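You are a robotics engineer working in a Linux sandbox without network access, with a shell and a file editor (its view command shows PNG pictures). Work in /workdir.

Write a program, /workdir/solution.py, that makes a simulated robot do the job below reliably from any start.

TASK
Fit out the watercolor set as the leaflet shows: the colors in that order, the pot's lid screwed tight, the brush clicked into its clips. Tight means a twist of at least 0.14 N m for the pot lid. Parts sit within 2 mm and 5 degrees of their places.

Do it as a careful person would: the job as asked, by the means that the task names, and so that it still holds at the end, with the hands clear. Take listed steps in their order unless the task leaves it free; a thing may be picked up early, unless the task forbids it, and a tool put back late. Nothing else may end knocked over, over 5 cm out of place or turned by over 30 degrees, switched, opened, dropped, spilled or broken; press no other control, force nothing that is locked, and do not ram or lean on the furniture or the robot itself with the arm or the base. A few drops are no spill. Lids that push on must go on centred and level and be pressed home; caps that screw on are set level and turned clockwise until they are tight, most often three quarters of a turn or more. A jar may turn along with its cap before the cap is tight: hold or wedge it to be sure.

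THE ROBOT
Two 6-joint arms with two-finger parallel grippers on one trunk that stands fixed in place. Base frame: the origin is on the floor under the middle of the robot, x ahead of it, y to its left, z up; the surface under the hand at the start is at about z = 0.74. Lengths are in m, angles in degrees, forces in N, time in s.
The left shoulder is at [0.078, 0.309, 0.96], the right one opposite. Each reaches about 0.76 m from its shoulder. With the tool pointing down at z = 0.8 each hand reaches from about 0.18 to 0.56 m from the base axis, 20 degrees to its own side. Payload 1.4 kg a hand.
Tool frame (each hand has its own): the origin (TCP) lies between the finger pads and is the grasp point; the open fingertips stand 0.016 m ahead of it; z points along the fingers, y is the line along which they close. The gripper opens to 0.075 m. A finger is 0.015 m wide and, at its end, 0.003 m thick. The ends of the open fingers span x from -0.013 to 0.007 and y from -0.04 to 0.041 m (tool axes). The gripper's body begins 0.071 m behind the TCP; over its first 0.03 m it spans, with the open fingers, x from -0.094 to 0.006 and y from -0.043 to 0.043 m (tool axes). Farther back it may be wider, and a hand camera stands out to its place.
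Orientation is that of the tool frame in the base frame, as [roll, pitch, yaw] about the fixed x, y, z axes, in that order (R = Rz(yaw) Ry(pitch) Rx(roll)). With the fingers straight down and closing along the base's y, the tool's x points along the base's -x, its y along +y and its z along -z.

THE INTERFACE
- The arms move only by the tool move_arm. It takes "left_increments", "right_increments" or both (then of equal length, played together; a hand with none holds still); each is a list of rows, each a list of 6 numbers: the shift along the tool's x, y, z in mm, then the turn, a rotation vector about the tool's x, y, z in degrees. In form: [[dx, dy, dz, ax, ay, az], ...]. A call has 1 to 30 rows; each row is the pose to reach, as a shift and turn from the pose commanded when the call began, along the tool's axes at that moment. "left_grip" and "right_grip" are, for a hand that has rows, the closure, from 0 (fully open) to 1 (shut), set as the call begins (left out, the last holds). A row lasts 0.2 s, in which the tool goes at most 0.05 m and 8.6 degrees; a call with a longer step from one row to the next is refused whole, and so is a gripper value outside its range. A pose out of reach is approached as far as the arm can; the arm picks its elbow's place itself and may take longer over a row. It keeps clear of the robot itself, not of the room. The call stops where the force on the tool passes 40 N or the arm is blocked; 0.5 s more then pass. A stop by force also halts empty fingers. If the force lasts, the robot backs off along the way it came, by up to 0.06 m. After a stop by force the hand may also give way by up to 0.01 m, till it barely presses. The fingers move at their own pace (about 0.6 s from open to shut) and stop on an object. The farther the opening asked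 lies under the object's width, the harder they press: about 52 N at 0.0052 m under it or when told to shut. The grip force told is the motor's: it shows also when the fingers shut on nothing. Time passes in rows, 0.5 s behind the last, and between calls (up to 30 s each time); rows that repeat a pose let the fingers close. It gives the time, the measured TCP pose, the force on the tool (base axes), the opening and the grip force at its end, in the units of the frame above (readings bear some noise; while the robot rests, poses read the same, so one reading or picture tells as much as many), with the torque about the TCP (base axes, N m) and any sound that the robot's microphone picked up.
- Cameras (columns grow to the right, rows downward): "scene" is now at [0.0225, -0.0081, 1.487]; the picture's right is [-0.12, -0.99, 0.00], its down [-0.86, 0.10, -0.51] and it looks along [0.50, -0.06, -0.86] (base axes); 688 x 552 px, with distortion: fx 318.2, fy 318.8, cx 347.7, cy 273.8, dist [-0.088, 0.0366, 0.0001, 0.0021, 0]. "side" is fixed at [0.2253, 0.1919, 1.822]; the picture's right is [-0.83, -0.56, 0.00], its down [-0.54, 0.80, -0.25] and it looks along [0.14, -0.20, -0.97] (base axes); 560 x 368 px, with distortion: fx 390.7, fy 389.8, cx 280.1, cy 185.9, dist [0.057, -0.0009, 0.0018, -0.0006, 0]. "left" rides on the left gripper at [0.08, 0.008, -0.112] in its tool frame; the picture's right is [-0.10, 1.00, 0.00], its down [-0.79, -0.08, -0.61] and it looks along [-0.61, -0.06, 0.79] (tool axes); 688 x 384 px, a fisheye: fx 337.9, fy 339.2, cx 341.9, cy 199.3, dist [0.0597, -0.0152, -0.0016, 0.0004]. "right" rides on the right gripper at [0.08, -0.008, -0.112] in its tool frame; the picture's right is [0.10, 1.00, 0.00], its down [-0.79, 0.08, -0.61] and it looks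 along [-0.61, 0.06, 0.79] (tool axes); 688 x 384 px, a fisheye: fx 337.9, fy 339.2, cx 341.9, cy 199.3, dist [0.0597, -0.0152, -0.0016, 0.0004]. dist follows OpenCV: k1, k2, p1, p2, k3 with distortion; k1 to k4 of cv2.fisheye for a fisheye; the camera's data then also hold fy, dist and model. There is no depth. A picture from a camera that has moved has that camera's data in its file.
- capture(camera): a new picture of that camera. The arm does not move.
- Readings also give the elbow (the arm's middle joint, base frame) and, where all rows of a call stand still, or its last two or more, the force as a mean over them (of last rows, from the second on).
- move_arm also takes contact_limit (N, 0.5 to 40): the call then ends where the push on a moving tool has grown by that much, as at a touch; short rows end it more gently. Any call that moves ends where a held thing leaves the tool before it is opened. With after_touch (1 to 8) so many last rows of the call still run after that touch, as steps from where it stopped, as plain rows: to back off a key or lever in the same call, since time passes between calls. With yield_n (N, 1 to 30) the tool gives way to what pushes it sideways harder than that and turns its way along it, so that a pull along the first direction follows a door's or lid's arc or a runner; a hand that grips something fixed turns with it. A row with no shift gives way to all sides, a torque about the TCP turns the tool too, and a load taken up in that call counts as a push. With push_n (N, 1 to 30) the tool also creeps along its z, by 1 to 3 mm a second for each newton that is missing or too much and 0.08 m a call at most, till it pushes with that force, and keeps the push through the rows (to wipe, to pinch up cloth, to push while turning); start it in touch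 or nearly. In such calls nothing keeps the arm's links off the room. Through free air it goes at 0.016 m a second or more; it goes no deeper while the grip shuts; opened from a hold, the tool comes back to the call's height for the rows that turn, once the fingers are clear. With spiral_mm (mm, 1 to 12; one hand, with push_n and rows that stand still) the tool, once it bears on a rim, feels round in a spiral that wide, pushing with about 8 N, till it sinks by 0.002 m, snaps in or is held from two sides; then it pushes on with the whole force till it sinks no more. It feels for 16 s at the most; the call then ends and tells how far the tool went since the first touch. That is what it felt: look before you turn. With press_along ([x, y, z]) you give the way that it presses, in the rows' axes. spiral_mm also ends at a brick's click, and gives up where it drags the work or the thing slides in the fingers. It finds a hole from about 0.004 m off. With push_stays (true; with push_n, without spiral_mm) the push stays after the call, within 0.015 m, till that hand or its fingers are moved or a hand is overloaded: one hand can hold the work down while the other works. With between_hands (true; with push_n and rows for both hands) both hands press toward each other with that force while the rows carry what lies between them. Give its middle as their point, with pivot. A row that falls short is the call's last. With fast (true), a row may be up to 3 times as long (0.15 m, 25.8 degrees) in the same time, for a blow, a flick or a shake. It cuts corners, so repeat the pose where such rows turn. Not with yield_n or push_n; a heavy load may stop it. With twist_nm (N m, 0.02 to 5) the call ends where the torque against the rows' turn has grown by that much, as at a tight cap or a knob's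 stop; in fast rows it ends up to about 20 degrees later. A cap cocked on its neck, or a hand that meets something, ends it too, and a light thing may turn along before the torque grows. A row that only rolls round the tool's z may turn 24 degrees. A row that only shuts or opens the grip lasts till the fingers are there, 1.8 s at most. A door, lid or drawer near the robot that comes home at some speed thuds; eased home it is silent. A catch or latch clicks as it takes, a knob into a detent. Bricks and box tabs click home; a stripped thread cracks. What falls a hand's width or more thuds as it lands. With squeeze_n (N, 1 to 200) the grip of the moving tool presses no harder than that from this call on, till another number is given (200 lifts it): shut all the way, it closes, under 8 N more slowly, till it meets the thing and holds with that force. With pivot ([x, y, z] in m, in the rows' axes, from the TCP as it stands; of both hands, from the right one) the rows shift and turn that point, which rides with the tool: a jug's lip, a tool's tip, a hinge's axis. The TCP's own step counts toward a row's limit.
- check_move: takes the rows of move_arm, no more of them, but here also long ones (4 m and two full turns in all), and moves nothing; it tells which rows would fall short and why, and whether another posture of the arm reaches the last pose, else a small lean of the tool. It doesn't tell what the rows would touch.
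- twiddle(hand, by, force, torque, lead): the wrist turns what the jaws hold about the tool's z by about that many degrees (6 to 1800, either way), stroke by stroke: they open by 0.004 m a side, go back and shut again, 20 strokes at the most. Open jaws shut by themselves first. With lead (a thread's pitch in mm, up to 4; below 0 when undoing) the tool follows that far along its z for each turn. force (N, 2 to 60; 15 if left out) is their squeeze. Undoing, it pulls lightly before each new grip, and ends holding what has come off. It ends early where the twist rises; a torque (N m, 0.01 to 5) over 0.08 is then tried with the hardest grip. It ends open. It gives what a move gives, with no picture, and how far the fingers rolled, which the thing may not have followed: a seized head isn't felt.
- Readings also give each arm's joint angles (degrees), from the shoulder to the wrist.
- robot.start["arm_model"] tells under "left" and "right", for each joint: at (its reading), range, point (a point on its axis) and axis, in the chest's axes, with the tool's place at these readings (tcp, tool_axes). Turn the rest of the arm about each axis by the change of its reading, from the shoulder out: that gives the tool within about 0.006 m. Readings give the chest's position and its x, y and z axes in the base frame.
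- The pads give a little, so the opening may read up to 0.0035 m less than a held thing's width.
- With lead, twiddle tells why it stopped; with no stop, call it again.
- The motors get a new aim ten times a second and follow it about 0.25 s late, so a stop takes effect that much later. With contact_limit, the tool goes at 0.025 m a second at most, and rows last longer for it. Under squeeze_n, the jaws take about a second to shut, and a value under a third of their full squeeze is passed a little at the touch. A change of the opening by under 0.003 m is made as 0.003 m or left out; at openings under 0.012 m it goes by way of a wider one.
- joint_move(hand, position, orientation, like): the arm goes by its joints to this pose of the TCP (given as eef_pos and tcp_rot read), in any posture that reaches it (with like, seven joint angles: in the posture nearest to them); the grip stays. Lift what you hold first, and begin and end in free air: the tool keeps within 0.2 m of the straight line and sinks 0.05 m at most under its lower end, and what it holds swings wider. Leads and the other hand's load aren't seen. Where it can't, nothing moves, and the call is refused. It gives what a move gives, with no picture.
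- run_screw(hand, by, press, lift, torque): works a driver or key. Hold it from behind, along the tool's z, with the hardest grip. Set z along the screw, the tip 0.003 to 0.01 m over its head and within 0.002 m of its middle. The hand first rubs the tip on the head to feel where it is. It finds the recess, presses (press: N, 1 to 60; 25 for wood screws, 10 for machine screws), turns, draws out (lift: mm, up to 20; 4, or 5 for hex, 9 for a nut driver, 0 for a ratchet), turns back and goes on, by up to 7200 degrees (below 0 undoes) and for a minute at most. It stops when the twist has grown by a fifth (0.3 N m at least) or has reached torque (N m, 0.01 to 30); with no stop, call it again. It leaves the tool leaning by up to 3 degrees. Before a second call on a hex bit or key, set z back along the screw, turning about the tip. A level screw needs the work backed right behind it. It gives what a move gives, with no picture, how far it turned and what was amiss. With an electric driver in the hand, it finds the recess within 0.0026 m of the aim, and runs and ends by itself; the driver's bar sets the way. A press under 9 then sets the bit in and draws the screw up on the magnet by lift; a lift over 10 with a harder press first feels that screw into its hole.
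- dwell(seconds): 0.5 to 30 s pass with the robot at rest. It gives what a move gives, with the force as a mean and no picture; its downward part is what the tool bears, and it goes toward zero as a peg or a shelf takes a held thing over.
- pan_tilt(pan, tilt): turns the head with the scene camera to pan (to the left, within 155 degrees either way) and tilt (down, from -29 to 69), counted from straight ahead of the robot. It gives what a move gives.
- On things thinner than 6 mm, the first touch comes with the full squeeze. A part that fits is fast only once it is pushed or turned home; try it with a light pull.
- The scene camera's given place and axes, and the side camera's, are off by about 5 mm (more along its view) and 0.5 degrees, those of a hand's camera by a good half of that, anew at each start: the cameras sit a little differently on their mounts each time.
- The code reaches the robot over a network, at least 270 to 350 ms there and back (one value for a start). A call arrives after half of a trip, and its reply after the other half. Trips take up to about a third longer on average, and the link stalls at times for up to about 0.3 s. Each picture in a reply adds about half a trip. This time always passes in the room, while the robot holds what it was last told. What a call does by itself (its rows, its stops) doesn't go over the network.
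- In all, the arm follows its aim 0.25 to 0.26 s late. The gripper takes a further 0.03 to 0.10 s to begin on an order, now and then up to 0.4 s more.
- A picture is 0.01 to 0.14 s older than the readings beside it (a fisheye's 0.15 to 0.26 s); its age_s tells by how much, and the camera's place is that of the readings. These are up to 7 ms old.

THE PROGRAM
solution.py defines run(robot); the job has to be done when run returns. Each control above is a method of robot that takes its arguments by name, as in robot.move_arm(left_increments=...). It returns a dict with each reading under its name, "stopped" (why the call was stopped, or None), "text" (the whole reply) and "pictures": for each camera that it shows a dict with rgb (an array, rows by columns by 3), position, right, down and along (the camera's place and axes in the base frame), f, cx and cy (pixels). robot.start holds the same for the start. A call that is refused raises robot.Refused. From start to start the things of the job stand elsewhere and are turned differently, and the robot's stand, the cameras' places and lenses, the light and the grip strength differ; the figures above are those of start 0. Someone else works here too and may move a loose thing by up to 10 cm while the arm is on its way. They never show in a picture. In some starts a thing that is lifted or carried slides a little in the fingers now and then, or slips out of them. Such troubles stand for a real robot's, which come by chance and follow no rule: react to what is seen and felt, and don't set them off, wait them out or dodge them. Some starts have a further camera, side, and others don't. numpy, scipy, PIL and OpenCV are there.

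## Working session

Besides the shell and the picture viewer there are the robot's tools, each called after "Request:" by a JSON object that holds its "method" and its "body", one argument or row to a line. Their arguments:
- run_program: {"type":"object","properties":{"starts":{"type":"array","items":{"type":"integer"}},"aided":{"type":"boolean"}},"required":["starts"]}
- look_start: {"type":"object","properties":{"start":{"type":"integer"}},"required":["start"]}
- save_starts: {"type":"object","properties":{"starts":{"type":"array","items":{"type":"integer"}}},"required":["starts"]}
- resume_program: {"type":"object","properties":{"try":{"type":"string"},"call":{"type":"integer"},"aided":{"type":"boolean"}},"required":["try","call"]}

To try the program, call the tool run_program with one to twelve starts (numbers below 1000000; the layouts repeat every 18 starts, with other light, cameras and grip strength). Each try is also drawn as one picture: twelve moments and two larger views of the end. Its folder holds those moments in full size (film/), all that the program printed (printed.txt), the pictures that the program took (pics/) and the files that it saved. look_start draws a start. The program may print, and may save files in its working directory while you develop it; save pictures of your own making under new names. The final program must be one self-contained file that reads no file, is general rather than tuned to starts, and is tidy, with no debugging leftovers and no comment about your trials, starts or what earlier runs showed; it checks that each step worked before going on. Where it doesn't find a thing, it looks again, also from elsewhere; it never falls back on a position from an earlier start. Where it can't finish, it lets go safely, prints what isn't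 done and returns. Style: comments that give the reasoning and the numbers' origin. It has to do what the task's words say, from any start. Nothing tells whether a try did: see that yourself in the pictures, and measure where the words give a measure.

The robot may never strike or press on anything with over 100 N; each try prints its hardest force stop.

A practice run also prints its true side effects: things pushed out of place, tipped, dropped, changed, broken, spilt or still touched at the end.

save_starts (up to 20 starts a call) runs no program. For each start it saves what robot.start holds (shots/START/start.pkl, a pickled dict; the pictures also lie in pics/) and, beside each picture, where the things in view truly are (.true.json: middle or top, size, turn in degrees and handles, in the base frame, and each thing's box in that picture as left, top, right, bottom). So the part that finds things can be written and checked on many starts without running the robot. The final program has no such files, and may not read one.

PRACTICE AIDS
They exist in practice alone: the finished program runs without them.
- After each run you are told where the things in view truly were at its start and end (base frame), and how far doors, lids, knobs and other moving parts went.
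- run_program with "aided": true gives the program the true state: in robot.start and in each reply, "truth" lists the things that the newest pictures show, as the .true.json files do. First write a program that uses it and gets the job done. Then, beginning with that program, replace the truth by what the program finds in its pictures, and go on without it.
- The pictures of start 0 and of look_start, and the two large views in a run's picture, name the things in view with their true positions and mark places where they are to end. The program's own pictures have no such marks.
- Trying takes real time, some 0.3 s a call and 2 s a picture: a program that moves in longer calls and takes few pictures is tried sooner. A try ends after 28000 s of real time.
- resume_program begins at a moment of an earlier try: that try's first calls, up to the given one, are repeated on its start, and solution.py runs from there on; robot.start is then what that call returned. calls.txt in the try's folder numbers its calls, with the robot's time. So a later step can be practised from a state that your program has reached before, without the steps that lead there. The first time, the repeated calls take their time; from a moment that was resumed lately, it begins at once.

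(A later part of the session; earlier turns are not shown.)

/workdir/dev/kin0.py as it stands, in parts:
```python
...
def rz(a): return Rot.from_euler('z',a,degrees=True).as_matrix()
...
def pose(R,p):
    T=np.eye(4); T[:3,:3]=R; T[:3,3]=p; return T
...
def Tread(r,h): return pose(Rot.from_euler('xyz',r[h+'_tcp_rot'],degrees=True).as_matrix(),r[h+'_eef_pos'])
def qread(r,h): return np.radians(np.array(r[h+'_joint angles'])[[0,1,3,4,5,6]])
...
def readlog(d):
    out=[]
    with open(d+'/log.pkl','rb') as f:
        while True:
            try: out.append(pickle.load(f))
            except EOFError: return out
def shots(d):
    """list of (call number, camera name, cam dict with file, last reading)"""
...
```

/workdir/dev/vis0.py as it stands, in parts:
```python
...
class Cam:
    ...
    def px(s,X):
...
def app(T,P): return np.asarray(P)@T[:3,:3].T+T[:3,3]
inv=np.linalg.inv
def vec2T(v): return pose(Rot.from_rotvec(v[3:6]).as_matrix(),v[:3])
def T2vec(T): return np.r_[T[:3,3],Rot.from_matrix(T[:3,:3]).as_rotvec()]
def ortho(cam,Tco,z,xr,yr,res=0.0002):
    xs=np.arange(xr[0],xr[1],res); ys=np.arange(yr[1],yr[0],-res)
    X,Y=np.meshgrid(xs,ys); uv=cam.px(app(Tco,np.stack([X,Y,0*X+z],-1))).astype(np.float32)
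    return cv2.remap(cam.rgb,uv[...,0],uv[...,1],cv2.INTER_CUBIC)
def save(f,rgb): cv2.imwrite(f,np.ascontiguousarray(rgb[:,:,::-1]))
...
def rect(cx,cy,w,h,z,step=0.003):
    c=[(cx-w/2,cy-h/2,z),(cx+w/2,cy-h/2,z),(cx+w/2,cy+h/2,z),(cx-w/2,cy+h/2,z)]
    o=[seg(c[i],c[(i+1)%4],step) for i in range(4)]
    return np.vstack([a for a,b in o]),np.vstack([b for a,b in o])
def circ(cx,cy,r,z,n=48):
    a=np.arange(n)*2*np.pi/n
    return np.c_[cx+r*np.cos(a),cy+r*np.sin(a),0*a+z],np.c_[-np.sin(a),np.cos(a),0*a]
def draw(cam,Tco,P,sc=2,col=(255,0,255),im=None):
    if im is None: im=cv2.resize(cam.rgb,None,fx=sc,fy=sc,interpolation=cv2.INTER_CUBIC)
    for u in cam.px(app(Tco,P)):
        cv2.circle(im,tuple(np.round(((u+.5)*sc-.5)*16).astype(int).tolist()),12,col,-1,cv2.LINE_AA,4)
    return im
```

```bash
cd /workdir/dev; du -sh ../runs; df -h /workdir | tail -1; cat > blk0.py <<'E'
from vis0 import *
from scipy.optimize import least_squares
G0=dict(L=.21,W=.16,H=.016,px=-.036,py0=.043,py1=-.0165,pl=.107,pw=.039,pd=.004,cx=.0665,cy0=.042,cy1=-.021,r0=.0195,r1=.0212,d0=.005,d1=.004)
def block_edges(G,eye):
    """points, tangents, group; visible ones (fixed count, with mask)"""
    out=[];H=G['H']
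    def add(pt,vis,g): out.append((pt[0],pt[1],np.broadcast_to(vis,len(pt[0])),np.full(len(pt[0]),g)))
    def rect2(cx,cy,w,h,z,nw,nh):
        c=np.array([(cx-w/2,cy-h/2,z),(cx+w/2,cy-h/2,z),(cx+w/2,cy+h/2,z),(cx-w/2,cy+h/2,z)]);P=[];T=[]
        for i in range(4):
            n=(nw,nh)[i%2];d=c[(i+1)%4]-c[i];P.append(c[i]+((np.arange(n)+.7)/(n+.4))[:,None]*d);T.append(np.tile(d/np.linalg.norm(d),(n,1)))
        return np.vstack(P),np.vstack(T)
    def side(P,T):  # how far the eye is on the outer side, as slope
        N=np.c_[T[:,1],-T[:,0],0*T[:,0]];v=eye-P;return (v*N).sum(1)/v[:,2]
    P,T=rect2(0,0,G['L'],G['W'],H,50,40);s=side(P,T);add((P,T),(s<0)|(s>.15),0)
    P,T=rect2(0,0,G['L'],G['W'],0,50,40);add((P,T),side(P,T)>.15,1)
    for y in('py0','py1'):
        P,T=rect2(G['px'],G[y],G['pl'],G['pw'],H,26,10);s=side(P,T);add((P,T),(s>.05)|(s<-.5),2)
        P,T=rect2(G['px'],G[y],G['pl'],G['pw'],H-G['pd'],26,10);add((P,T),side(P,T)<-.5,3)
    for i in'01':
        P,T=circ(G['cx'],G['cy'+i],G['r'+i],H,36);s=side(P,T);add((P,T),(s>.05)|(s<-.5),4)
        P,T=circ(G['cx'],G['cy'+i],G['r'+i],H-G['d'+i],36);add((P,T),side(P,T)<-.5,5)
    return [np.concatenate([o[k] for o in out]) for k in range(4)]
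def fingermask(c,h):
    m=np.zeros((384,688),np.uint8)
    p=np.array([[256,128],[272,140],[262,285],[345,295],[345,335],[405,335],[405,150],[430,140],[505,225],[570,300],[530,383],[135,383],[100,300],[165,200]])
    if h=='left': p[:,0]=687-p[:,0]
    cv2.fillPoly(m,[p],1); return m
def search(c,f,Tco,P,T,R,signed=False):
    uv=c.px(app(Tco,P)); t=c.px(app(Tco,P+1e-4*T))-uv; t/=np.linalg.norm(t,axis=1)[:,None]; nn=np.c_[-t[:,1],t[:,0]]
    ss=np.arange(-R-1,R+1.1,.5); v=0
    for a in(-2,-1,0,1,2):
        pts=(uv[:,None]+a*t[:,None]+ss[None,:,None]*nn[:,None]).astype(np.float32)
        v=v+cv2.remap(f,pts[...,0],pts[...,1],cv2.INTER_CUBIC,borderMode=cv2.BORDER_REPLICATE)/5
    g=v[:,:-2]-v[:,2:]
    if not signed: g=np.linalg.norm(g,axis=2)/(v.mean((1,2))[:,None]+10)
    ss=ss[1:-1]
    j=np.clip((g*np.exp(-.5*(ss/R/1.0)**2)).argmax(1),1,len(ss)-2);i=np.arange(len(j))
    for _ in range(2): j=np.clip(j+np.stack([g[i,j-1],g[i,j],g[i,j+1]]).argmax(0)-1,1,len(ss)-2)
    a,b,d=g[i,j-1],g[i,j],g[i,j+1];ok=(b>=a)&(b>=d)
    off=ss[j]+.5*.5*(a-d)/np.minimum(a-2*b+d,-1e-9)*ok
    ins=(uv[:,0]>3)&(uv[:,0]<c.w-4)&(uv[:,1]>3)&(uv[:,1]<c.h-4)
    return uv+off[:,None]*nn,nn,b*ok*ins,uv
def fit_block(c,h,Tco,G,coarse=True):
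    im=cv2.GaussianBlur(c.rgb,(0,0),1).astype(float)+3
    fm=fingermask(c,h)
    def free(uv): return fm[np.clip(uv[:,1].astype(int),0,383),np.clip(uv[:,0].astype(int),0,687)]==0
    if coarse:
        rg=np.log(im[...,0]/im[...,1]); gb=np.log(im[...,1]/im[...,2])
        u=c.px(app(Tco,np.c_[np.random.rand(400,2)*[.16,.12]-[.08,.06],np.full(400,.016)])).astype(int);u=u[(u[:,0]>0)&(u[:,0]<687)&(u[:,1]>0)&(u[:,1]<383)];u=u[free(u)]
        w=np.median(rg[u[:,1],u[:,0]]),np.median(gb[u[:,1],u[:,0]])
        m=(np.abs(rg-w[0])<.1)&(np.abs(gb-w[1])<.18); green=rg<w[0]-.25
        f=cv2.GaussianBlur(m.astype(np.float32)-green,(0,0),1.5)
        P,T=rect(0,0,.21,.16,G['H']); T0=Tco
        for R in (45,30,15,8,5):
            tg,nn,b,uv=search(c,f,Tco,P,T,R,True); ok=(b>.25)&free(tg)
            r=least_squares(lambda x:np.r_[((c.px(app(vec2T(x)@Tco,P[ok]))-tg[ok])*nn[ok]).sum(1),T2vec(vec2T(x)@Tco@inv(T0))*[100,100,100,15,15,15]],np.zeros(6),loss='cauchy',f_scale=max(1,R/6))
            Tco=vec2T(r.x)@Tco
    f=cv2.GaussianBlur(c.rgb.astype(np.float32),(0,0),.6)
    for R in (5,3,2,2):
        P,T,vis,grp=block_edges(G,inv(Tco)[:3,3])
        tg,nn,b,uv=search(c,f,Tco,P,T,R); ok=vis&(b>.04)&free(tg); w=np.where(grp<2,1,.5)[ok]
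        r=least_squares(lambda x:w*((c.px(app(vec2T(x)@Tco,P[ok]))-tg[ok])*nn[ok]).sum(1),np.zeros(6),loss='cauchy',f_scale=R/8)
        Tco=vec2T(r.x)@Tco
    return dict(T=Tco,ok=ok,tg=tg,nn=nn,w=w,res=r.fun,cov=np.linalg.pinv(r.jac.T@r.jac)*.3**2,grp=grp)
if __name__=='__main__':
    import sys
    G=dict(G0); D=[]
    for st in (8,5,11,4):
        d=f'../runs/005_start{st}'; L=readlog(d); b=[t for t in L[0][2]['truth'] if 'block' in t['name']][0]
        Tb=pose(rz(b['yaw']),[*b['centre'][:2],.74])
        for n,h,cd,rd,tr in shots(d):
            if h=='scene' or abs(rd[h+'_eef_pos'][1])>.42: continue
            c=Cam(cd); o=fit_block(c,h,inv(c.T)@Tb,G); c.rgb=None; o.update(st=st,n=n,h=h,c=c,rd=rd,Tb=Tb); D.append(o)
        print(st,np.round(np.percentile([np.median(abs(o['res'])) for o in D if o['st']==st],[10,50,90,100]),2))
    pickle.dump(D,open('../tmp/D.pkl','wb'))
E
time python3 blk0.py
cat > t2.py <<'E'
from blk0 import *
D=pickle.load(open('../tmp/D.pkl','rb')); G=dict(G0)
keys=[k for k in G if k!='L']
for it in range(4):
    A=0;bb=0
    for o in D:
        if np.median(abs(o['res']))>.35: continue
        c=o['c'];ok=o['ok'];eye=inv(o['T'])[:3,3]
        def res(T,G): return o['w']*((c.px(app(T,block_edges(G,eye)[0][ok]))-o['tg'][ok])*o['nn'][ok]).sum(1)
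        r=res(o['T'],G); P=block_edges(G,eye)[0][ok]
        Jp=np.array([(o['w']*((c.px(app(vec2T(e*1e-6)@o['T'],P))-o['tg'][ok])*o['nn'][ok]).sum(1)-r)/1e-6 for e in np.eye(6)]).T
        Jg=np.array([(res(o['T'],{**G,k:G[k]+1e-6})-r)/1e-6 for k in keys]).T
        w=1/np.sqrt(1+(r/.3)**2);Jp*=w[:,None];Jg*=w[:,None];r=r*w
        Pi=np.linalg.pinv(Jp);Jg2=Jg-Jp@(Pi@Jg);A=A+Jg2.T@Jg2;bb=bb+Jg2.T@r
    dx=-np.linalg.solve(A+1e2*np.eye(len(A)),bb)
    for k,x in zip(keys,dx): G[k]+=x*1.3
    for o in D:
        c=Cam(o['c'].c); o.update(fit_block(c,o['h'],o['T'],G,False))
    print({k:round(float(v)*1e3,2) for k,v in G.items()},np.median([np.median(abs(o['res'])) for o in D]))
pickle.dump((G,D),open('../tmp/D2.pkl','wb'))
E
time python3 t2.py
```

```text
189M	../runs
/dev/vda        252G  1.6G   80G   2% /
8 [0.12 0.24 0.34 0.48]
5 [0.14 0.23 0.32 0.46]
11 [0.11 0.2  0.36 0.43]
4 [0.1  0.24 0.36 0.49]
{'L': 210.0, 'W': 159.78, 'H': 15.87, 'px': -36.51, 'py0': 43.27, 'py1': -16.36, 'pl': 106.92, 'pw': 39.19, 'pd': 3.75, 'cx': 66.28, 'cy0': 42.56, 'cy1': -20.67, 'r0': 19.49, 'r1': 21.41, 'd0': 4.4, 'd1': 4.08} 0.1982805932833938
{'L': 210.0, 'W': 159.74, 'H': 15.74, 'px': -36.91, 'py0': 43.43, 'py1': -16.26, 'pl': 107.02, 'pw': 39.33, 'pd': 3.75, 'cx': 66.14, 'cy0': 43.04, 'cy1': -20.45, 'r0': 19.55, 'r1': 21.57, 'd0': 4.07, 'd1': 4.17} 0.18589181234195545
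{'L': 210.0, 'W': 159.71, 'H': 15.55, 'px': -37.14, 'py0': 43.54, 'py1': -16.19, 'pl': 107.12, 'pw': 39.45, 'pd': 3.84, 'cx': 66.04, 'cy0': 43.29, 'cy1': -20.29, 'r0': 19.61, 'r1': 21.69, 'd0': 3.99, 'd1': 4.26} 0.1789563404965421
{'L': 210.0, 'W': 159.72, 'H': 15.38, 'px': -37.28, 'py0': 43.62, 'py1': -16.12, 'pl': 107.18, 'pw': 39.51, 'pd': 3.93, 'cx': 65.97, 'cy0': 43.42, 'cy1': -20.19, 'r0': 19.66, 'r1': 21.79, 'd0': 4.0, 'd1': 4.35} 0.17594938274181093
real	0m32.585s
user	0m31.391s
sys	0m1.358s

real	1m14.178s
user	1m11.745s
sys	0m3.232s
```

```bash
cd /workdir/dev; sed -i "s/^D=pickle.load.*/G,D=pickle.load(open('..\/tmp\/D2.pkl','rb')); G.update(px=-.038,py0=.044,py1=-.016,cx=.066,cy0=.044,cy1=-.020,H=.015)\nfor o in D: c=Cam(o['c'].c); o.update(fit_block(c,o['h'],o['T'],G,True))/" t2.py; python3 t2.py
cat > t3.py <<'E'
from blk0 import *
G,D=pickle.load(open('../tmp/D2.pkl','rb'))
print(np.round(np.percentile([np.median(abs(o['res'])) for o in D],[10,50,90,100]),2))
# mean ortho image over all views
acc=0;wt=0
for o in D:
    c=Cam(o['c'].c); im=ortho(c,o['T'],G['H'],(-.112,.112),(-.087,.087),.00016).astype(np.float32)
    c.rgb=(1-fingermask(c,o['h']))*255; m=(ortho(c,o['T'],G['H'],(-.112,.112),(-.087,.087),.00016)>250)[...,None]
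    acc=acc+m*im/np.median(im[m[...,0]])*140; wt=wt+m
save('../tmp/a.png',np.clip(acc/wt,0,255).astype(np.uint8))
E
python3 t3.py
```

```text
{'L': 210.0, 'W': 159.76, 'H': 14.9, 'px': -37.78, 'py0': 43.91, 'py1': -15.99, 'pl': 107.09, 'pw': 39.55, 'pd': 4.04, 'cx': 65.88, 'cy0': 43.86, 'cy1': -19.98, 'r0': 19.7, 'r1': 21.82, 'd0': 4.11, 'd1': 4.36} 0.17888260563828084
{'L': 210.0, 'W': 159.77, 'H': 14.84, 'px': -37.67, 'py0': 43.85, 'py1': -16.0, 'pl': 107.1, 'pw': 39.56, 'pd': 4.12, 'cx': 65.84, 'cy0': 43.78, 'cy1': -19.98, 'r0': 19.72, 'r1': 21.85, 'd0': 4.16, 'd1': 4.39} 0.17588611153130257
{'L': 210.0, 'W': 159.78, 'H': 14.8, 'px': -37.61, 'py0': 43.82, 'py1': -16.01, 'pl': 107.12, 'pw': 39.58, 'pd': 4.15, 'cx': 65.82, 'cy0': 43.73, 'cy1': -19.98, 'r0': 19.74, 'r1': 21.87, 'd0': 4.17, 'd1': 4.41} 0.1734180442935916
{'L': 210.0, 'W': 159.78, 'H': 14.77, 'px': -37.58, 'py0': 43.8, 'py1': -16.03, 'pl': 107.15, 'pw': 39.59, 'pd': 4.17, 'cx': 65.81, 'cy0': 43.68, 'cy1': -20.0, 'r0': 19.75, 'r1': 21.89, 'd0': 4.16, 'd1': 4.42} 0.17376996524251861
[0.1  0.17 0.31 0.47]
```

View /workdir/tmp/a.png

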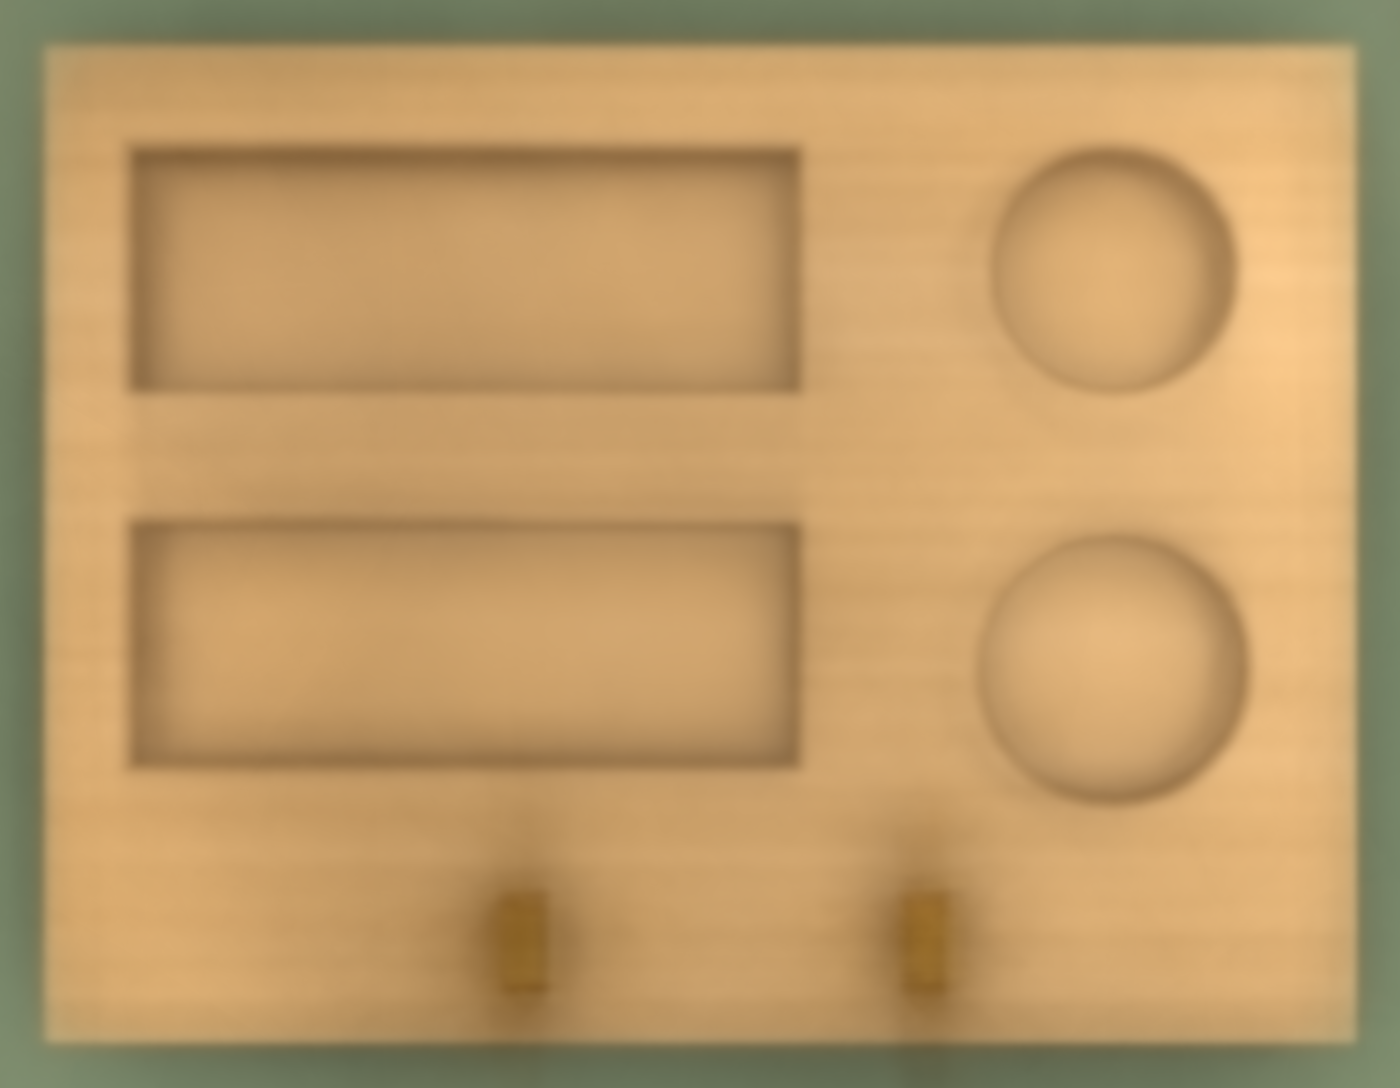

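```bash
cd /workdir/dev; cat > t4.py <<'E'
from blk0 import *
np.set_printoptions(precision=2,suppress=True,linewidth=200)
G,D=pickle.load(open('../tmp/D2.pkl','rb'))
K={}
for st in (8,5,11,4):
    s=readlog(f'../runs/005_start{st}')[0][2]
    for h in('left','right'):
        K[st,h]=Kin(s['arm_model'][h],np.array(s['chest position']))
        DD=[o for o in D if o['st']==st and o['h']==h]
        e=np.array([T2vec(inv(K[st,h].fk(qread(o['rd'],h)))@Tread(o['rd'],h)) for o in DD])*np.r_[[1e3]*3,[57.3]*3]
        m=np.array([T2vec(inv(Tread(o['rd'],h))@o['c'].T) for o in DD])*np.r_[[1e3]*3,[57.3]*3]
        print(st,h,e.mean(0),e.std(0),m.mean(0),m.std(0))
        k=K[st,h]; q0=np.radians([0,0,90,0,90,0]); T,J,A,P=k.fk(q0,True)
        if st in(8,5): print((P*1e3).tolist().__repr__()[:0],(P*1e3).ravel(),A.ravel(),T[:3,3]*1e3,T[:3,:3].ravel())
pickle.dump(K,open('../tmp/K.pkl','wb'))
E
python3 t4.py
```

```text
8 left [-0.05  0.01 -0.07  0.01  0.   -0.02] [0.26 0.24 0.25 0.05 0.05 0.05] [  79.66    7.96 -112.98  -28.44  -31.36   91.73] [0.36 0.27 0.16 0.04 0.03 0.03]
 [  59.9   300.    919.1    79.94  299.93  960.     79.97  299.94 1223.99  324.9   300.   1283.95  398.87  299.94 1323.53  434.22  300.02 1283.93] [ 0.  0. -1.  0.  1.  0.  0.  1.  0.  0.  1.  0.  0.  0.  1. -1.  0. -0.] [ 565.2   299.94 1239.97] [ 0.  0.  1.  0.  1. -0. -1.  0.  0.]
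8 right [-0.04 -0.1  -0.02  0.   -0.   -0.  ] [0.26 0.2  0.18 0.04 0.05 0.05] [  79.89   -7.92 -111.09  -30.57  -27.69   81.09] [0.25 0.29 0.15 0.05 0.03 0.03]
 [  59.9  -300.    919.1    79.94 -299.98  960.     79.94 -300.01 1224.    324.94 -299.97 1283.94  398.91 -299.93 1323.44  434.25 -299.96 1283.95] [ 0.  0.  1. -0.  1.  0. -0.  1.  0. -0.  1. -0. -0. -0. -1.  1.  0. -0.] [ 565.22 -299.93 1239.92] [-0. -0.  1. -0.  1.  0. -1. -0. -0.]
5 left [ 0.05 -0.    0.06 -0.01  0.01 -0.  ] [0.28 0.28 0.27 0.06 0.05 0.05] [  79.57    8.   -113.65  -28.43  -31.37   91.79] [0.61 0.33 0.23 0.04 0.03 0.03]
 [  59.9   300.1   919.2    79.85  300.05  960.1    79.92  300.11 1224.14  324.93  300.1  1284.12  398.99  300.14 1323.59  434.24  300.1  1284.09] [ 0.  0. -1.  0.  1.  0.  0.  1. -0.  0.  1. -0. -0. -0.  1. -1. -0. -0.] [ 565.25  300.07 1240.13] [ 0.  0.  1. -0.  1. -0. -1. -0.  0.]
5 right [ 0.06 -0.1   0.13  0.    0.   -0.01] [0.26 0.23 0.26 0.05 0.05 0.04] [  79.82   -7.65 -110.91  -30.58  -27.73   81.12] [0.23 0.35 0.24 0.04 0.05 0.03]
 [  59.9  -299.9   919.2    79.96 -299.9   960.1    79.91 -299.91 1224.07  324.94 -299.87 1284.06  398.89 -299.88 1323.52  434.25 -299.88 1284.05] [ 0.  0.  1.  0.  1.  0.  0.  1.  0.  0.  1. -0.  0. -0. -1.  1. -0.  0.] [ 565.19 -299.88 1240.02] [ 0.  0.  1. -0.  1. -0. -1. -0.  0.]
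11 left [ 0.    0.07 -0.24  0.   -0.01 -0.01] [0.31 0.21 0.23 0.05 0.05 0.06] [  79.84    8.03 -113.94  -28.44  -31.34   91.7 ] [0.65 0.44 0.18 0.05 0.05 0.03]
11 right [-0.    0.01 -0.22  0.   -0.   -0.01] [0.26 0.22 0.18 0.04 0.05 0.06] [  79.79   -7.84 -110.9   -30.58  -27.68   81.05] [0.36 0.47 0.17 0.04 0.05 0.03]
4 left [-0.02  0.05  0.03  0.    0.   -0.  ] [0.26 0.22 0.27 0.05 0.05 0.05] [  79.67    7.73 -113.75  -28.5   -31.47   91.8 ] [0.54 0.37 0.16 0.07 0.07 0.06]
4 right [ 0.01 -0.01  0.08 -0.01  0.   -0.  ] [0.23 0.22 0.26 0.05 0.05 0.05] [  80.13   -7.52 -110.99  -30.51  -27.78   81.1 ] [0.51 0.31 0.22 0.1  0.08 0.05]
```

```bash
cd /workdir/dev; cat > t5.py <<'E'
from blk0 import *
np.set_printoptions(precision=2,suppress=True,linewidth=200)
for h in('left','right'):
    m=[]
    for st in range(18):
        s=pickle.load(open(f'../shots/{st}/start.pkl','rb'))
        m.append(T2vec(inv(Tread(s,h))@Cam(s['pictures'][h]).T)*np.r_[[1e3]*3,[57.3]*3])
    print(h,np.mean(m,0),np.std(m,0))
G,D=pickle.load(open('../tmp/D2.pkl','rb'))
L=readlog('../runs/005_start8')
for o in [o for o in D if o['st']==8 and o['h']=='left'][:12]:
    h=o['h'];n=o['n']; a=Tread(L[n-2][2],h);b=Tread(L[n-1][2],h)
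    print(T2vec(inv(Tread(o['rd'],h))@o['c'].T)*np.r_[[1e3]*3,[57.3]*3], T2vec(inv(a)@b)*np.r_[[1e3]*3,[57.3]*3], o['rd'][h+'_opening'])
for n,h,cd,rd,tr in shots('../runs/005_start8'):
    if h!='scene' and abs(rd[h+'_eef_pos'][1])>.42: print(n,h,rd[h+'_opening'],rd[h+'_gripper_force'],rd[h+'_eef_pos'],T2vec(inv(Tread(rd,h))@Cam(cd).T)*np.r_[[1e3]*3,[57.3]*3])
E
python3 t5.py
```

```text
left [  79.94    7.98 -113.59  -28.44  -31.38   91.78] [0.2  0.29 0.29 0.07 0.09 0.06]
right [  79.82   -7.8  -111.06  -30.57  -27.73   81.11] [0.32 0.44 0.18 0.07 0.07 0.03]
[  79.12    7.82 -112.93  -28.5   -31.37   91.74] [-0.01  0.3   0.1   0.04 -0.01 -0.08] 0.075
[  79.22    7.64 -112.74  -28.47  -31.29   91.78] [ 0.36 -0.82 -0.44  0.2   0.1  -0.01] 0.075
[  78.67    8.21 -112.5   -28.43  -31.38   91.75] [-0. -0.  0. -0. -0. -0.] 0.075
[  79.61    7.9  -112.98  -28.51  -31.33   91.68] [-0.2   0.14 -0.15  0.   -0.   -0.  ] 0.075
[  79.84    8.12 -113.03  -28.41  -31.39   91.69] [ 0. -0.  0.  0.  0.  0.] 0.075
[  79.64    8.04 -112.89  -28.45  -31.38   91.72] [ 0.43 -0.35  0.18  0.1   0.1  -0.  ] 0.075
[  79.53    8.26 -112.77  -28.32  -31.37   91.79] [-0.26 -0.57 -0.33  0.1  -0.1  -0.01] 0.075
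[  79.93    8.38 -113.31  -28.4   -31.36   91.69] [-0.02  0.11 -0.09  0.   -0.    0.  ] 0.075
[  79.41    7.89 -112.93  -28.4   -31.4    91.73] [ 0.5   0.12  0.44  0.    0.1  -0.02] 0.075
[  79.46    7.71 -113.07  -28.44  -31.31   91.77] [-0.15 -0.42 -0.3   0.1   0.    0.  ] 0.075
[  79.48    7.38 -113.11  -28.45  -31.27   91.74] [-0.09 -0.16 -0.16  0.1   0.   -0.  ] 0.075
[  79.66    7.45 -112.97  -28.47  -31.35   91.72] [ 0.03 -0.09  0.01  0.    0.1  -0.02] 0.075
134 right 0.056 0.0 [0.2008, -0.5037, 0.9491] [  79.76   -7.6  -111.36  -30.57  -27.71   81.02]
136 right 0.0381 0.1 [0.2007, -0.5034, 0.9492] [  79.67   -7.67 -111.26  -30.56  -27.72   81.1 ]
138 right 0.019 0.0 [0.2005, -0.5035, 0.9492] [  79.65   -7.8  -111.26  -30.57  -27.69   81.05]
140 right 0.0 45.8 [0.2007, -0.5032, 0.9491] [  79.67   -7.77 -111.36  -30.57  -27.7    81.11]
142 right 0.075 0.0 [0.2006, -0.5031, 0.9491] [  79.67   -7.67 -111.37  -30.5   -27.75   81.07]
273 left 0.056 0.1 [0.2033, 0.5048, 0.9488] [  79.79    7.85 -112.85  -28.4   -31.31   91.79]
275 left 0.0381 0.1 [0.2025, 0.5032, 0.9489] [  79.99    8.13 -113.35  -28.36  -31.36   91.7 ]
277 left 0.019 0.0 [0.2025, 0.5032, 0.9489] [  80.09    8.02 -113.25  -28.39  -31.35   91.7 ]
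279 left 0.0 45.6 [0.2026, 0.503, 0.9488] [  80.09    8.13 -113.35  -28.38  -31.37   91.73]
281 left 0.075 0.1 [0.2023, 0.5031, 0.9488] [  79.99    8.13 -113.35  -28.37  -31.35   91.69]
```

```bash
cd /workdir/dev; cat > t6.py <<'E'
from blk0 import *
np.set_printoptions(precision=2,suppress=True,linewidth=200)
G,D=pickle.load(open('../tmp/D2.pkl','rb')); K=pickle.load(open('../tmp/K.pkl','rb'))
U=np.r_[[1e3]*3,[57.3]*3]
M={'left':vec2T(np.array([79.94,7.98,-113.59,-28.44,-31.38,91.78])/U),'right':vec2T(np.array([79.82,-7.8,-111.06,-30.57,-27.73,81.11])/U)}
Ls={st:readlog(f'../runs/005_start{st}') for st in(8,5,11,4)}
D=[o for o in D if np.median(abs(o['res']))<.36]
for o in D:
    k=K[o['st'],o['h']];h=o['h']; o['q'],_=k.ik(o['c'].T@inv(M[h]),qread(o['rd'],h))
    o['qp']=qread([x for x in Ls[o['st']][:o['n']-2] if 'clock' in x[2]][-1][2],h)
    T,J,A,P=k.fk(o['q'],True)
    pts=[P[2],P[3],P[4],app(T,[-.044,0,-.1])]; ms=[[0,1.0,0,0,0,0],[0,.8,.8,0,0,0],[0,.4,.4,.4,0,0],[0,1.,1,1,1,1]]
    o['tau']=sum(np.array(m)*(A*np.cross(p-P,[0,0,-9.81])).sum(1) for p,m in zip(pts,ms))
    qt,_=k.ik(o['Tb']@inv(o['T'])@inv(M[h]),o['q']); o['dq']=np.degrees(qt-o['q'])
pickle.dump(D,open('../tmp/D3.pkl','wb'))
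for st in(8,5,11,4):
  for h in M:
    dq=np.array([o['dq'] for o in D if o['st']==st and o['h']==h]); print(st,h,len(dq),np.median(dq,0),dq.std(0))
# plot
W=230;im=np.full((W*4,W*6,3),255,np.uint8)
cols=[(255,0,0),(0,150,0),(0,0,255),(0,0,0),(255,128,0),(200,0,200),(0,180,180),(128,128,128)]
for gi,(st,h) in enumerate([(s,h) for s in(8,5,11,4) for h in M]):
    DD=[o for o in D if o['st']==st and o['h']==h]; med=np.median([o['dq'] for o in DD],0)
    for o in DD:
        for j in range(6):
            for r,x in enumerate([o['tau'][j]/[1,12,10,3,2,1][j],(o['q'][j]-o['qp'][j])*2,(o['q'][j]-np.radians([0,30,90,50,90,0])[j])/[1,1,1,1,1,2.2][j],(o['q'][5])/2.2]):
                cv2.circle(im,(int(j*W+W/2+np.clip(x,-1,1)*W*.45),int(r*W+W/2-np.clip((o['dq'][j]-med[j])/2.,-1,1)*W*.48)),2,cols[gi],-1)
for j in range(6):
    for r in range(4): cv2.rectangle(im,(j*W,r*W),(j*W+W,r*W+W),0)
save('../tmp/a.png',im)
E
python3 t6.py
```

```text
8 left 42 [ 0.66 -1.14  2.36 -3.9   0.42  2.77] [1.72 1.55 2.93 2.07 1.92 1.79]
8 right 39 [-0.7   1.73 -1.97  2.62  0.49  2.17] [1.79 3.59 6.79 2.25 1.85 1.81]
5 left 42 [ 1.12 -0.25  1.26 -2.32  0.6  -2.19] [1.69 1.64 3.17 2.39 1.82 1.95]
5 right 41 [ 0.96  1.15 -1.3   0.32  3.52  1.72] [1.39 1.21 1.97 1.7  1.26 1.57]
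11 left 42 [-0.3   1.76 -1.62  1.01  0.81 -2.97] [1.33 1.28 2.01 1.57 1.2  1.17]
11 right 42 [ 0.54 -1.52  3.52 -4.6   0.5   4.51] [2.92 6.3  4.31 9.5  1.69 4.41]
4 left 40 [-1.07  1.47 -0.16 -1.68 -0.88  2.09] [2.13 2.26 3.71 2.85 2.42 2.6 ]
4 right 40 [ 0.02  0.87 -0.76  0.02  0.49  0.81] [1.97 1.2  1.89 1.71 1.66 2.13]
```

View /workdir/tmp/a.png

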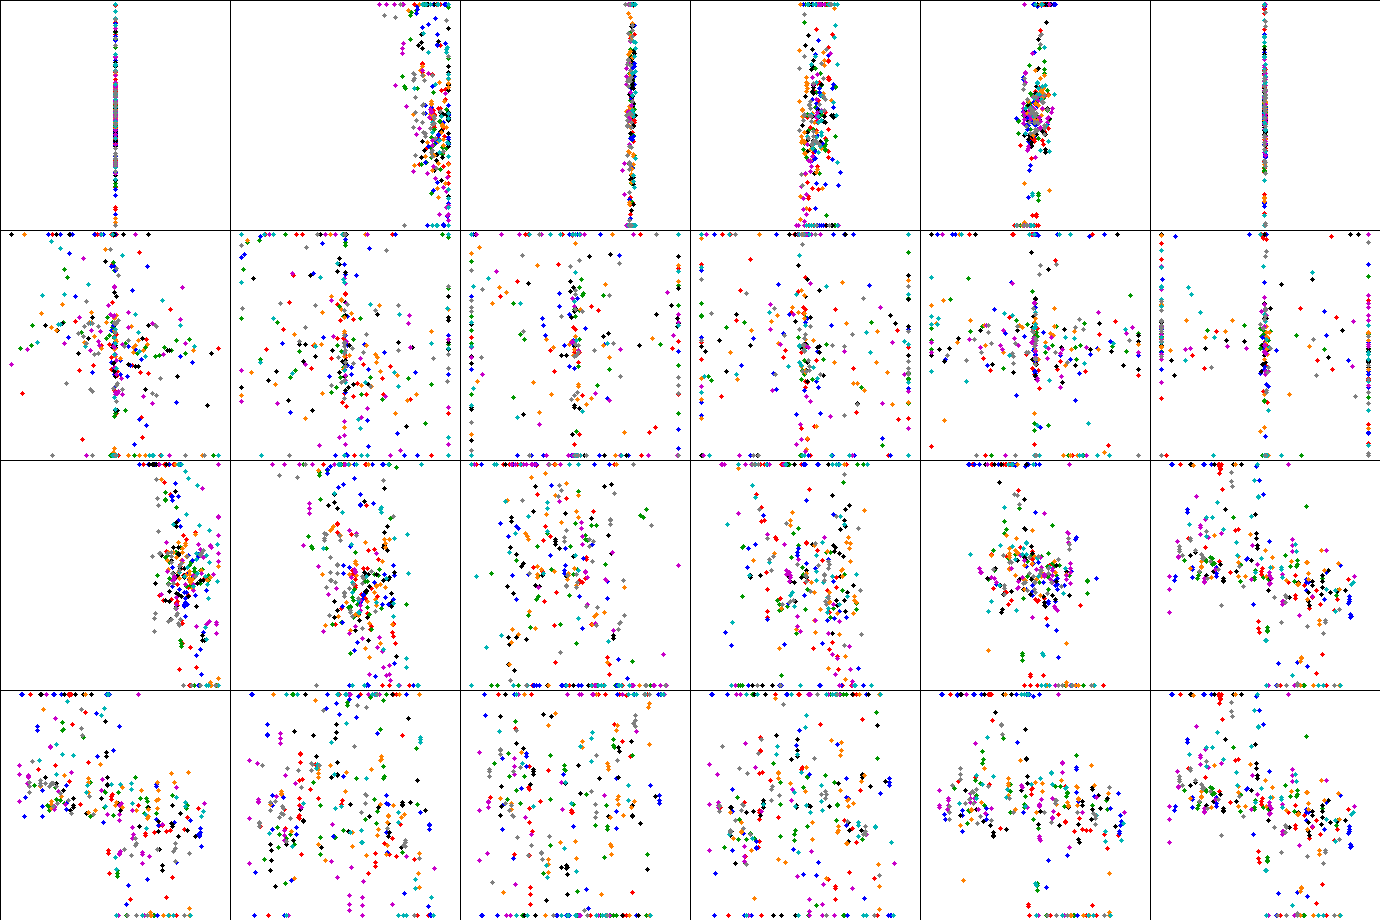

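```bash
cd /workdir/dev; cat > t7.py <<'E'
from blk0 import *
np.set_printoptions(precision=2,suppress=True,linewidth=200)
G,_=pickle.load(open('../tmp/D2.pkl','rb'));D=pickle.load(open('../tmp/D3.pkl','rb'))
DD=[o for o in D if o['st']==8 and o['h']=='left']
U=np.r_[[1e3]*3,[57.3]*3]
for o in DD[:24]: print(o['n'],o['dq'],T2vec(inv(o['c'].T)@o['Tb']@inv(o['T']))*U,np.sqrt(np.diag(o['cov']))[3:]*57.3,np.median(abs(o['res'])).round(2),o['ok'].sum())
ims=[]
for o in DD[:6]:
    c=Cam(o['c'].c);P,T,vis,g=block_edges(G,inv(o['T'])[:3,3]); ims.append(draw(c,o['T'],P[vis],1))
save('../tmp/a.png',np.vstack([np.hstack(ims[i:i+2]) for i in (0,2,4)]))
E
python3 t7.py
```

```text
146 [  6.54  -2.02   4.78 -10.57   5.52  10.14] [-22.63   5.05  32.04   0.45   4.21   2.2 ] [0.07 0.07 0.07] 0.2 316
149 [ 0.59 -3.56  7.37 -6.45 -0.14  2.68] [ 0.14 -3.88 -3.12  0.48 -0.06 -4.16] [0.07 0.06 0.05] 0.14 392
152 [-2.09  1.04 -2.51 -0.98 -2.7  -0.12] [-11.47   9.94  11.73   2.09   0.6   -3.35] [0.07 0.09 0.06] 0.26 259
155 [-0.22  1.54 -2.2  -0.16 -1.43  1.8 ] [-1.9   3.56  9.62 -1.1   0.29 -2.26] [0.12 0.07 0.08] 0.27 333
158 [-0.16  1.64 -2.35 -0.11 -1.38  1.92] [-2.25  3.85 10.1  -1.09  0.35 -2.29] [0.11 0.07 0.07] 0.24 335
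161 [-0.58  1.62 -2.21 -0.26 -1.6   1.73] [-0.11  2.96  9.77 -1.16  0.41 -2.5 ] [0.09 0.06 0.06] 0.23 319
164 [-1.01  0.89 -0.76 -1.52 -1.58  0.98] [-6.4   5.15  7.29  0.68 -0.19 -2.88] [0.08 0.11 0.04] 0.19 323
167 [ 1.44 -1.02  2.99 -4.13  0.58  3.59] [-14.3    0.8   10.16  -1.58   2.96  -0.84] [0.12 0.12 0.06] 0.13 260
170 [-1.06  2.87 -1.97 -2.43 -2.14  0.68] [ 0.51  1.18 17.06 -1.19 -0.73 -2.41] [0.08 0.15 0.06] 0.2 277
173 [ 0.28 -1.75  3.52 -4.33 -0.03  2.36] [-1.62 -5.61 -0.26 -1.44 -0.39 -2.96] [0.05 0.07 0.04] 0.13 380
176 [-1.64  1.03 -0.94 -1.19 -2.55  0.55] [-3.32  7.93  7.82  1.04 -0.38 -2.99] [0.09 0.2  0.09] 0.25 268
179 [-1.69  1.03 -0.94 -1.16 -2.65  0.3 ] [-2.68  8.2   7.74  1.12 -0.53 -2.86] [0.08 0.14 0.09] 0.26 267
182 [ 0.65 -2.37  5.46 -5.25  0.25  2.62] [-8.11 -8.42  3.01 -2.02  0.62 -2.01] [0.06 0.11 0.07] 0.15 276
185 [ 3.77 -1.22  1.47 -3.86  3.5   5.45] [-4.69 12.82 19.76  2.    1.55  0.6 ] [0.07 0.12 0.08] 0.23 292
188 [ 2.33 -0.41  0.27 -1.74  2.53  3.57] [-11.69   7.59   9.98   0.18   2.14   0.46] [0.07 0.07 0.06] 0.34 312
191 [ 0.77 -1.13  2.26 -3.25  0.61  2.77] [-9.93 -2.92  2.77 -2.04  1.75 -1.21] [0.08 0.07 0.04] 0.14 393
194 [ 0.81 -1.12  2.23 -3.26  0.7   2.83] [-10.18  -2.84   2.91  -2.05   1.81  -1.15] [0.08 0.07 0.04] 0.16 388
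197 [ 0.84 -1.06  2.22 -3.23  0.72  2.89] [-10.46  -3.2    2.91  -1.98   1.83  -1.21] [0.07 0.07 0.04] 0.13 372
200 [ 0.19 -1.48  3.24 -3.63 -0.05  2.23] [-1.31 -4.13  1.91 -0.73 -0.3  -2.29] [0.1  0.16 0.05] 0.11 256
203 [ 0.15 -1.83  3.82 -4.18 -0.06  2.57] [-4.26 -5.52  2.46 -1.54  0.27 -2.9 ] [0.07 0.1  0.04] 0.13 325
206 [ 0.18 -2.07  4.34 -4.58 -0.04  2.49] [-2.85 -5.44  1.97 -1.18 -0.1  -3.11] [0.07 0.1  0.04] 0.13 252
209 [ 3.06 -1.14  2.3  -4.15  3.29  4.6 ] [-13.36  10.99  13.14   0.74   3.06   0.98] [0.05 0.12 0.09] 0.29 296
212 [ 3.22 -1.32  2.64 -4.56  3.52  4.87] [-14.29  11.26  13.59   0.82   3.27   1.1 ] [0.05 0.1  0.08] 0.28 301
215 [ 3.29 -1.36  2.68 -4.67  3.58  5.  ] [-14.11  11.67  14.16   0.88   3.28   1.12] [0.05 0.11 0.09] 0.28 299
```

View /workdir/tmp/a.png

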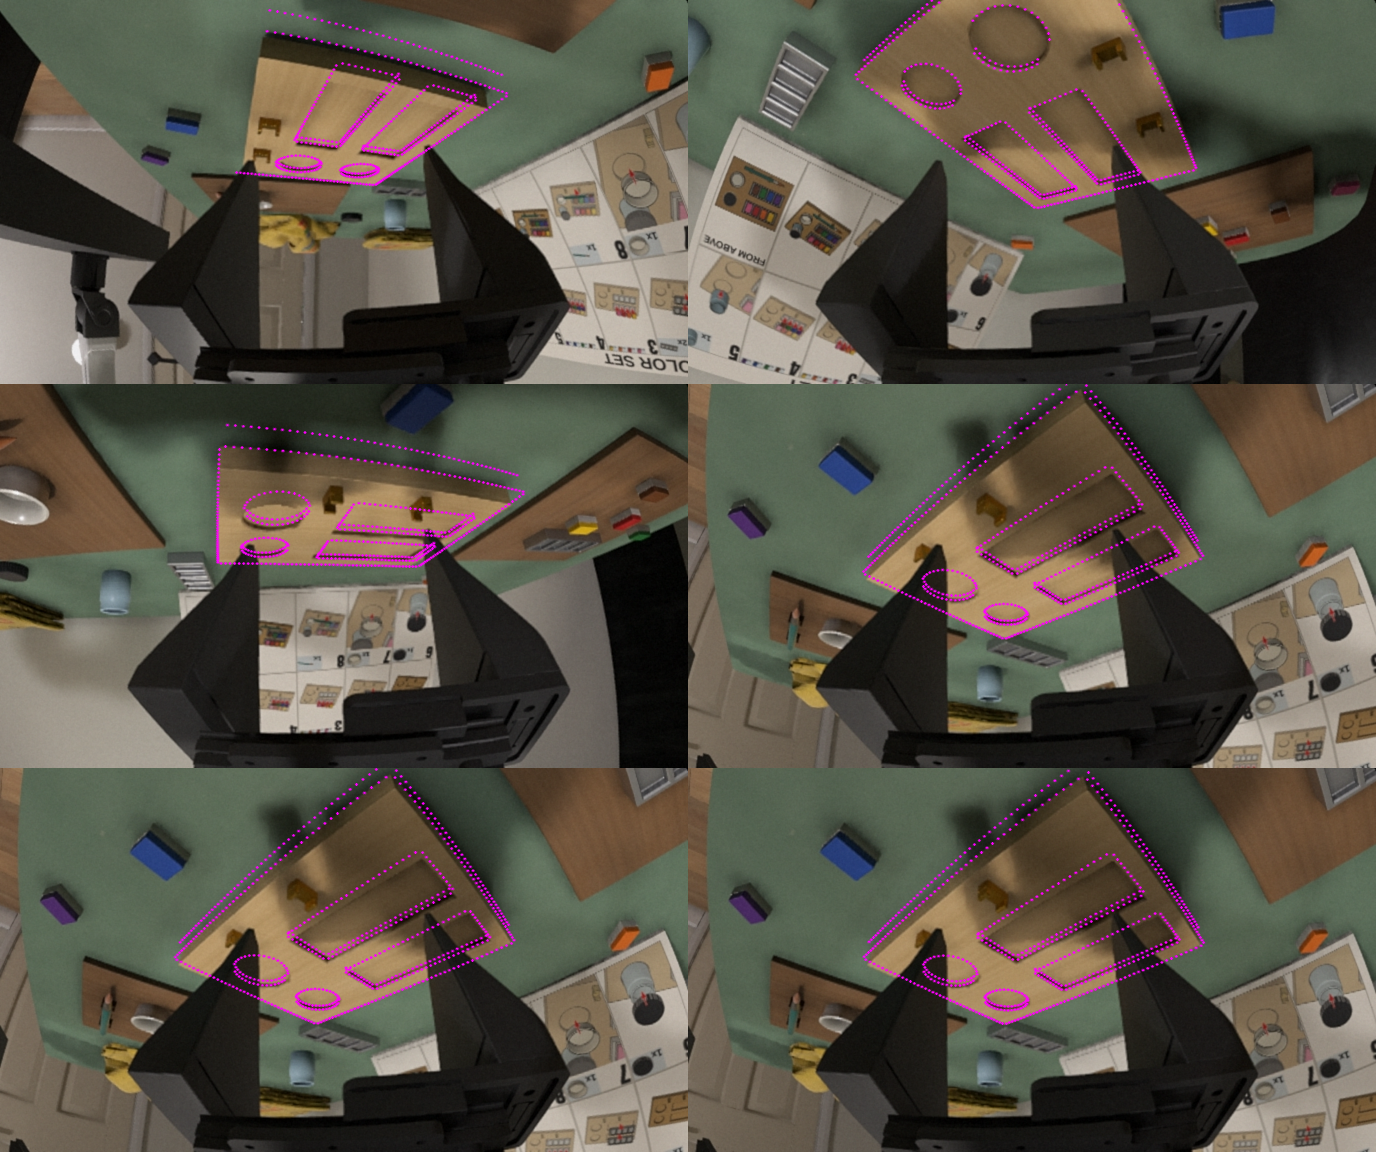

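```bash
cd /workdir/dev; python3 - <<'E'
s=open('blk0.py').read()
s=s.replace("P,T=rect(0,0,.21,.16,G['H']); T0=Tco","P,T=rect(0,0,.21,.16,G['H']); T0=Tco; P[(np.c_[T[:,1],-T[:,0],0*T[:,0]]*(inv(Tco)[:3,3]-P)).sum(1)>0,2]=0")
s=s.replace("G0=dict(L=.21,W=.16,H=.016,px=-.036,py0=.043,py1=-.0165,pl=.107,pw=.039,pd=.004,cx=.0665,cy0=.042,cy1=-.021,r0=.0195,r1=.0212,d0=.005,d1=.004)","G0=dict(L=.21,W=.16,H=.015,px=-.038,py0=.044,py1=-.016,pl=.1074,pw=.0395,pd=.005,cx=.066,cy0=.044,cy1=-.020,r0=.0197,r1=.0218,d0=.005,d1=.005)")
s=s.replace("m=(np.abs(rg-w[0])<.1)&(np.abs(gb-w[1])<.18); green=rg<w[0]-.25","m=(np.abs(rg-w[0])<.15)&(np.abs(gb-w[1])<.25); green=rg<w[0]-.27")
open('blk0.py','w').write(s)
s=open('t2.py').read().split('\n')
s[1]="D=pickle.load(open('../tmp/D.pkl','rb')); G=dict(G0)"; s[2]=''
open('t2.py','w').write('\n'.join(s).replace('>.35','>.22'))
E
python3 blk0.py; python3 t2.py; sed -i 's/<.36/<.25/' t6.py; python3 t6.py
```

```text
8 [0.11 0.18 0.24 0.4 ]
5 [0.1  0.16 0.2  0.25]
11 [0.11 0.16 0.25 0.45]
4 [0.1  0.18 0.24 0.28]
{'L': 210.0, 'W': 159.81, 'H': 14.99, 'px': -37.82, 'py0': 43.89, 'py1': -16.06, 'pl': 107.48, 'pw': 39.53, 'pd': 4.57, 'cx': 66.0, 'cy0': 43.83, 'cy1': -20.02, 'r0': 19.77, 'r1': 21.85, 'd0': 4.63, 'd1': 4.74} 0.14707659687486957
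{'L': 210.0, 'W': 159.74, 'H': 15.0, 'px': -37.75, 'py0': 43.84, 'py1': -16.11, 'pl': 107.48, 'pw': 39.51, 'pd': 4.48, 'cx': 65.99, 'cy0': 43.78, 'cy1': -20.04, 'r0': 19.78, 'r1': 21.87, 'd0': 4.51, 'd1': 4.66} 0.1448007395591703
{'L': 210.0, 'W': 159.72, 'H': 15.01, 'px': -37.7, 'py0': 43.8, 'py1': -16.14, 'pl': 107.46, 'pw': 39.49, 'pd': 4.45, 'cx': 66.0, 'cy0': 43.74, 'cy1': -20.06, 'r0': 19.78, 'r1': 21.88, 'd0': 4.47, 'd1': 4.64} 0.14318628622384177
{'L': 210.0, 'W': 159.71, 'H': 15.01, 'px': -37.67, 'py0': 43.78, 'py1': -16.16, 'pl': 107.45, 'pw': 39.47, 'pd': 4.43, 'cx': 66.0, 'cy0': 43.71, 'cy1': -20.08, 'r0': 19.78, 'r1': 21.88, 'd0': 4.45, 'd1': 4.64} 0.1417592658722151
8 left 42 [ 0.66 -1.46  3.02 -4.    0.29  2.68] [0.37 0.91 1.97 1.22 0.35 0.35]
8 right 41 [-0.72  0.96 -1.26  2.26  0.51  2.11] [0.21 0.59 1.17 0.67 0.2  0.19]
5 left 42 [ 0.89 -0.87  2.   -3.14  0.47 -2.41] [0.3  0.78 1.41 1.02 0.4  0.26]
5 right 42 [ 0.92  0.7  -0.65  0.36  3.29  1.61] [0.33 0.49 0.87 0.53 0.32 0.3 ]
11 left 42 [-0.22  1.23 -0.54  0.42  0.84 -2.89] [0.23 0.52 1.06 0.69 0.23 0.25]
11 right 40 [ 0.7  -2.13  3.75 -4.66  0.56  4.48] [0.49 1.16 2.31 1.47 0.37 0.39]
4 left 41 [-1.08  1.    0.75 -1.56 -1.03  1.94] [0.39 1.11 2.15 1.08 0.38 0.45]
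4 right 40 [-0.5   0.7  -0.37  0.08  0.31  0.42] [0.64 0.62 1.09 0.75 0.4  0.7 ]
```

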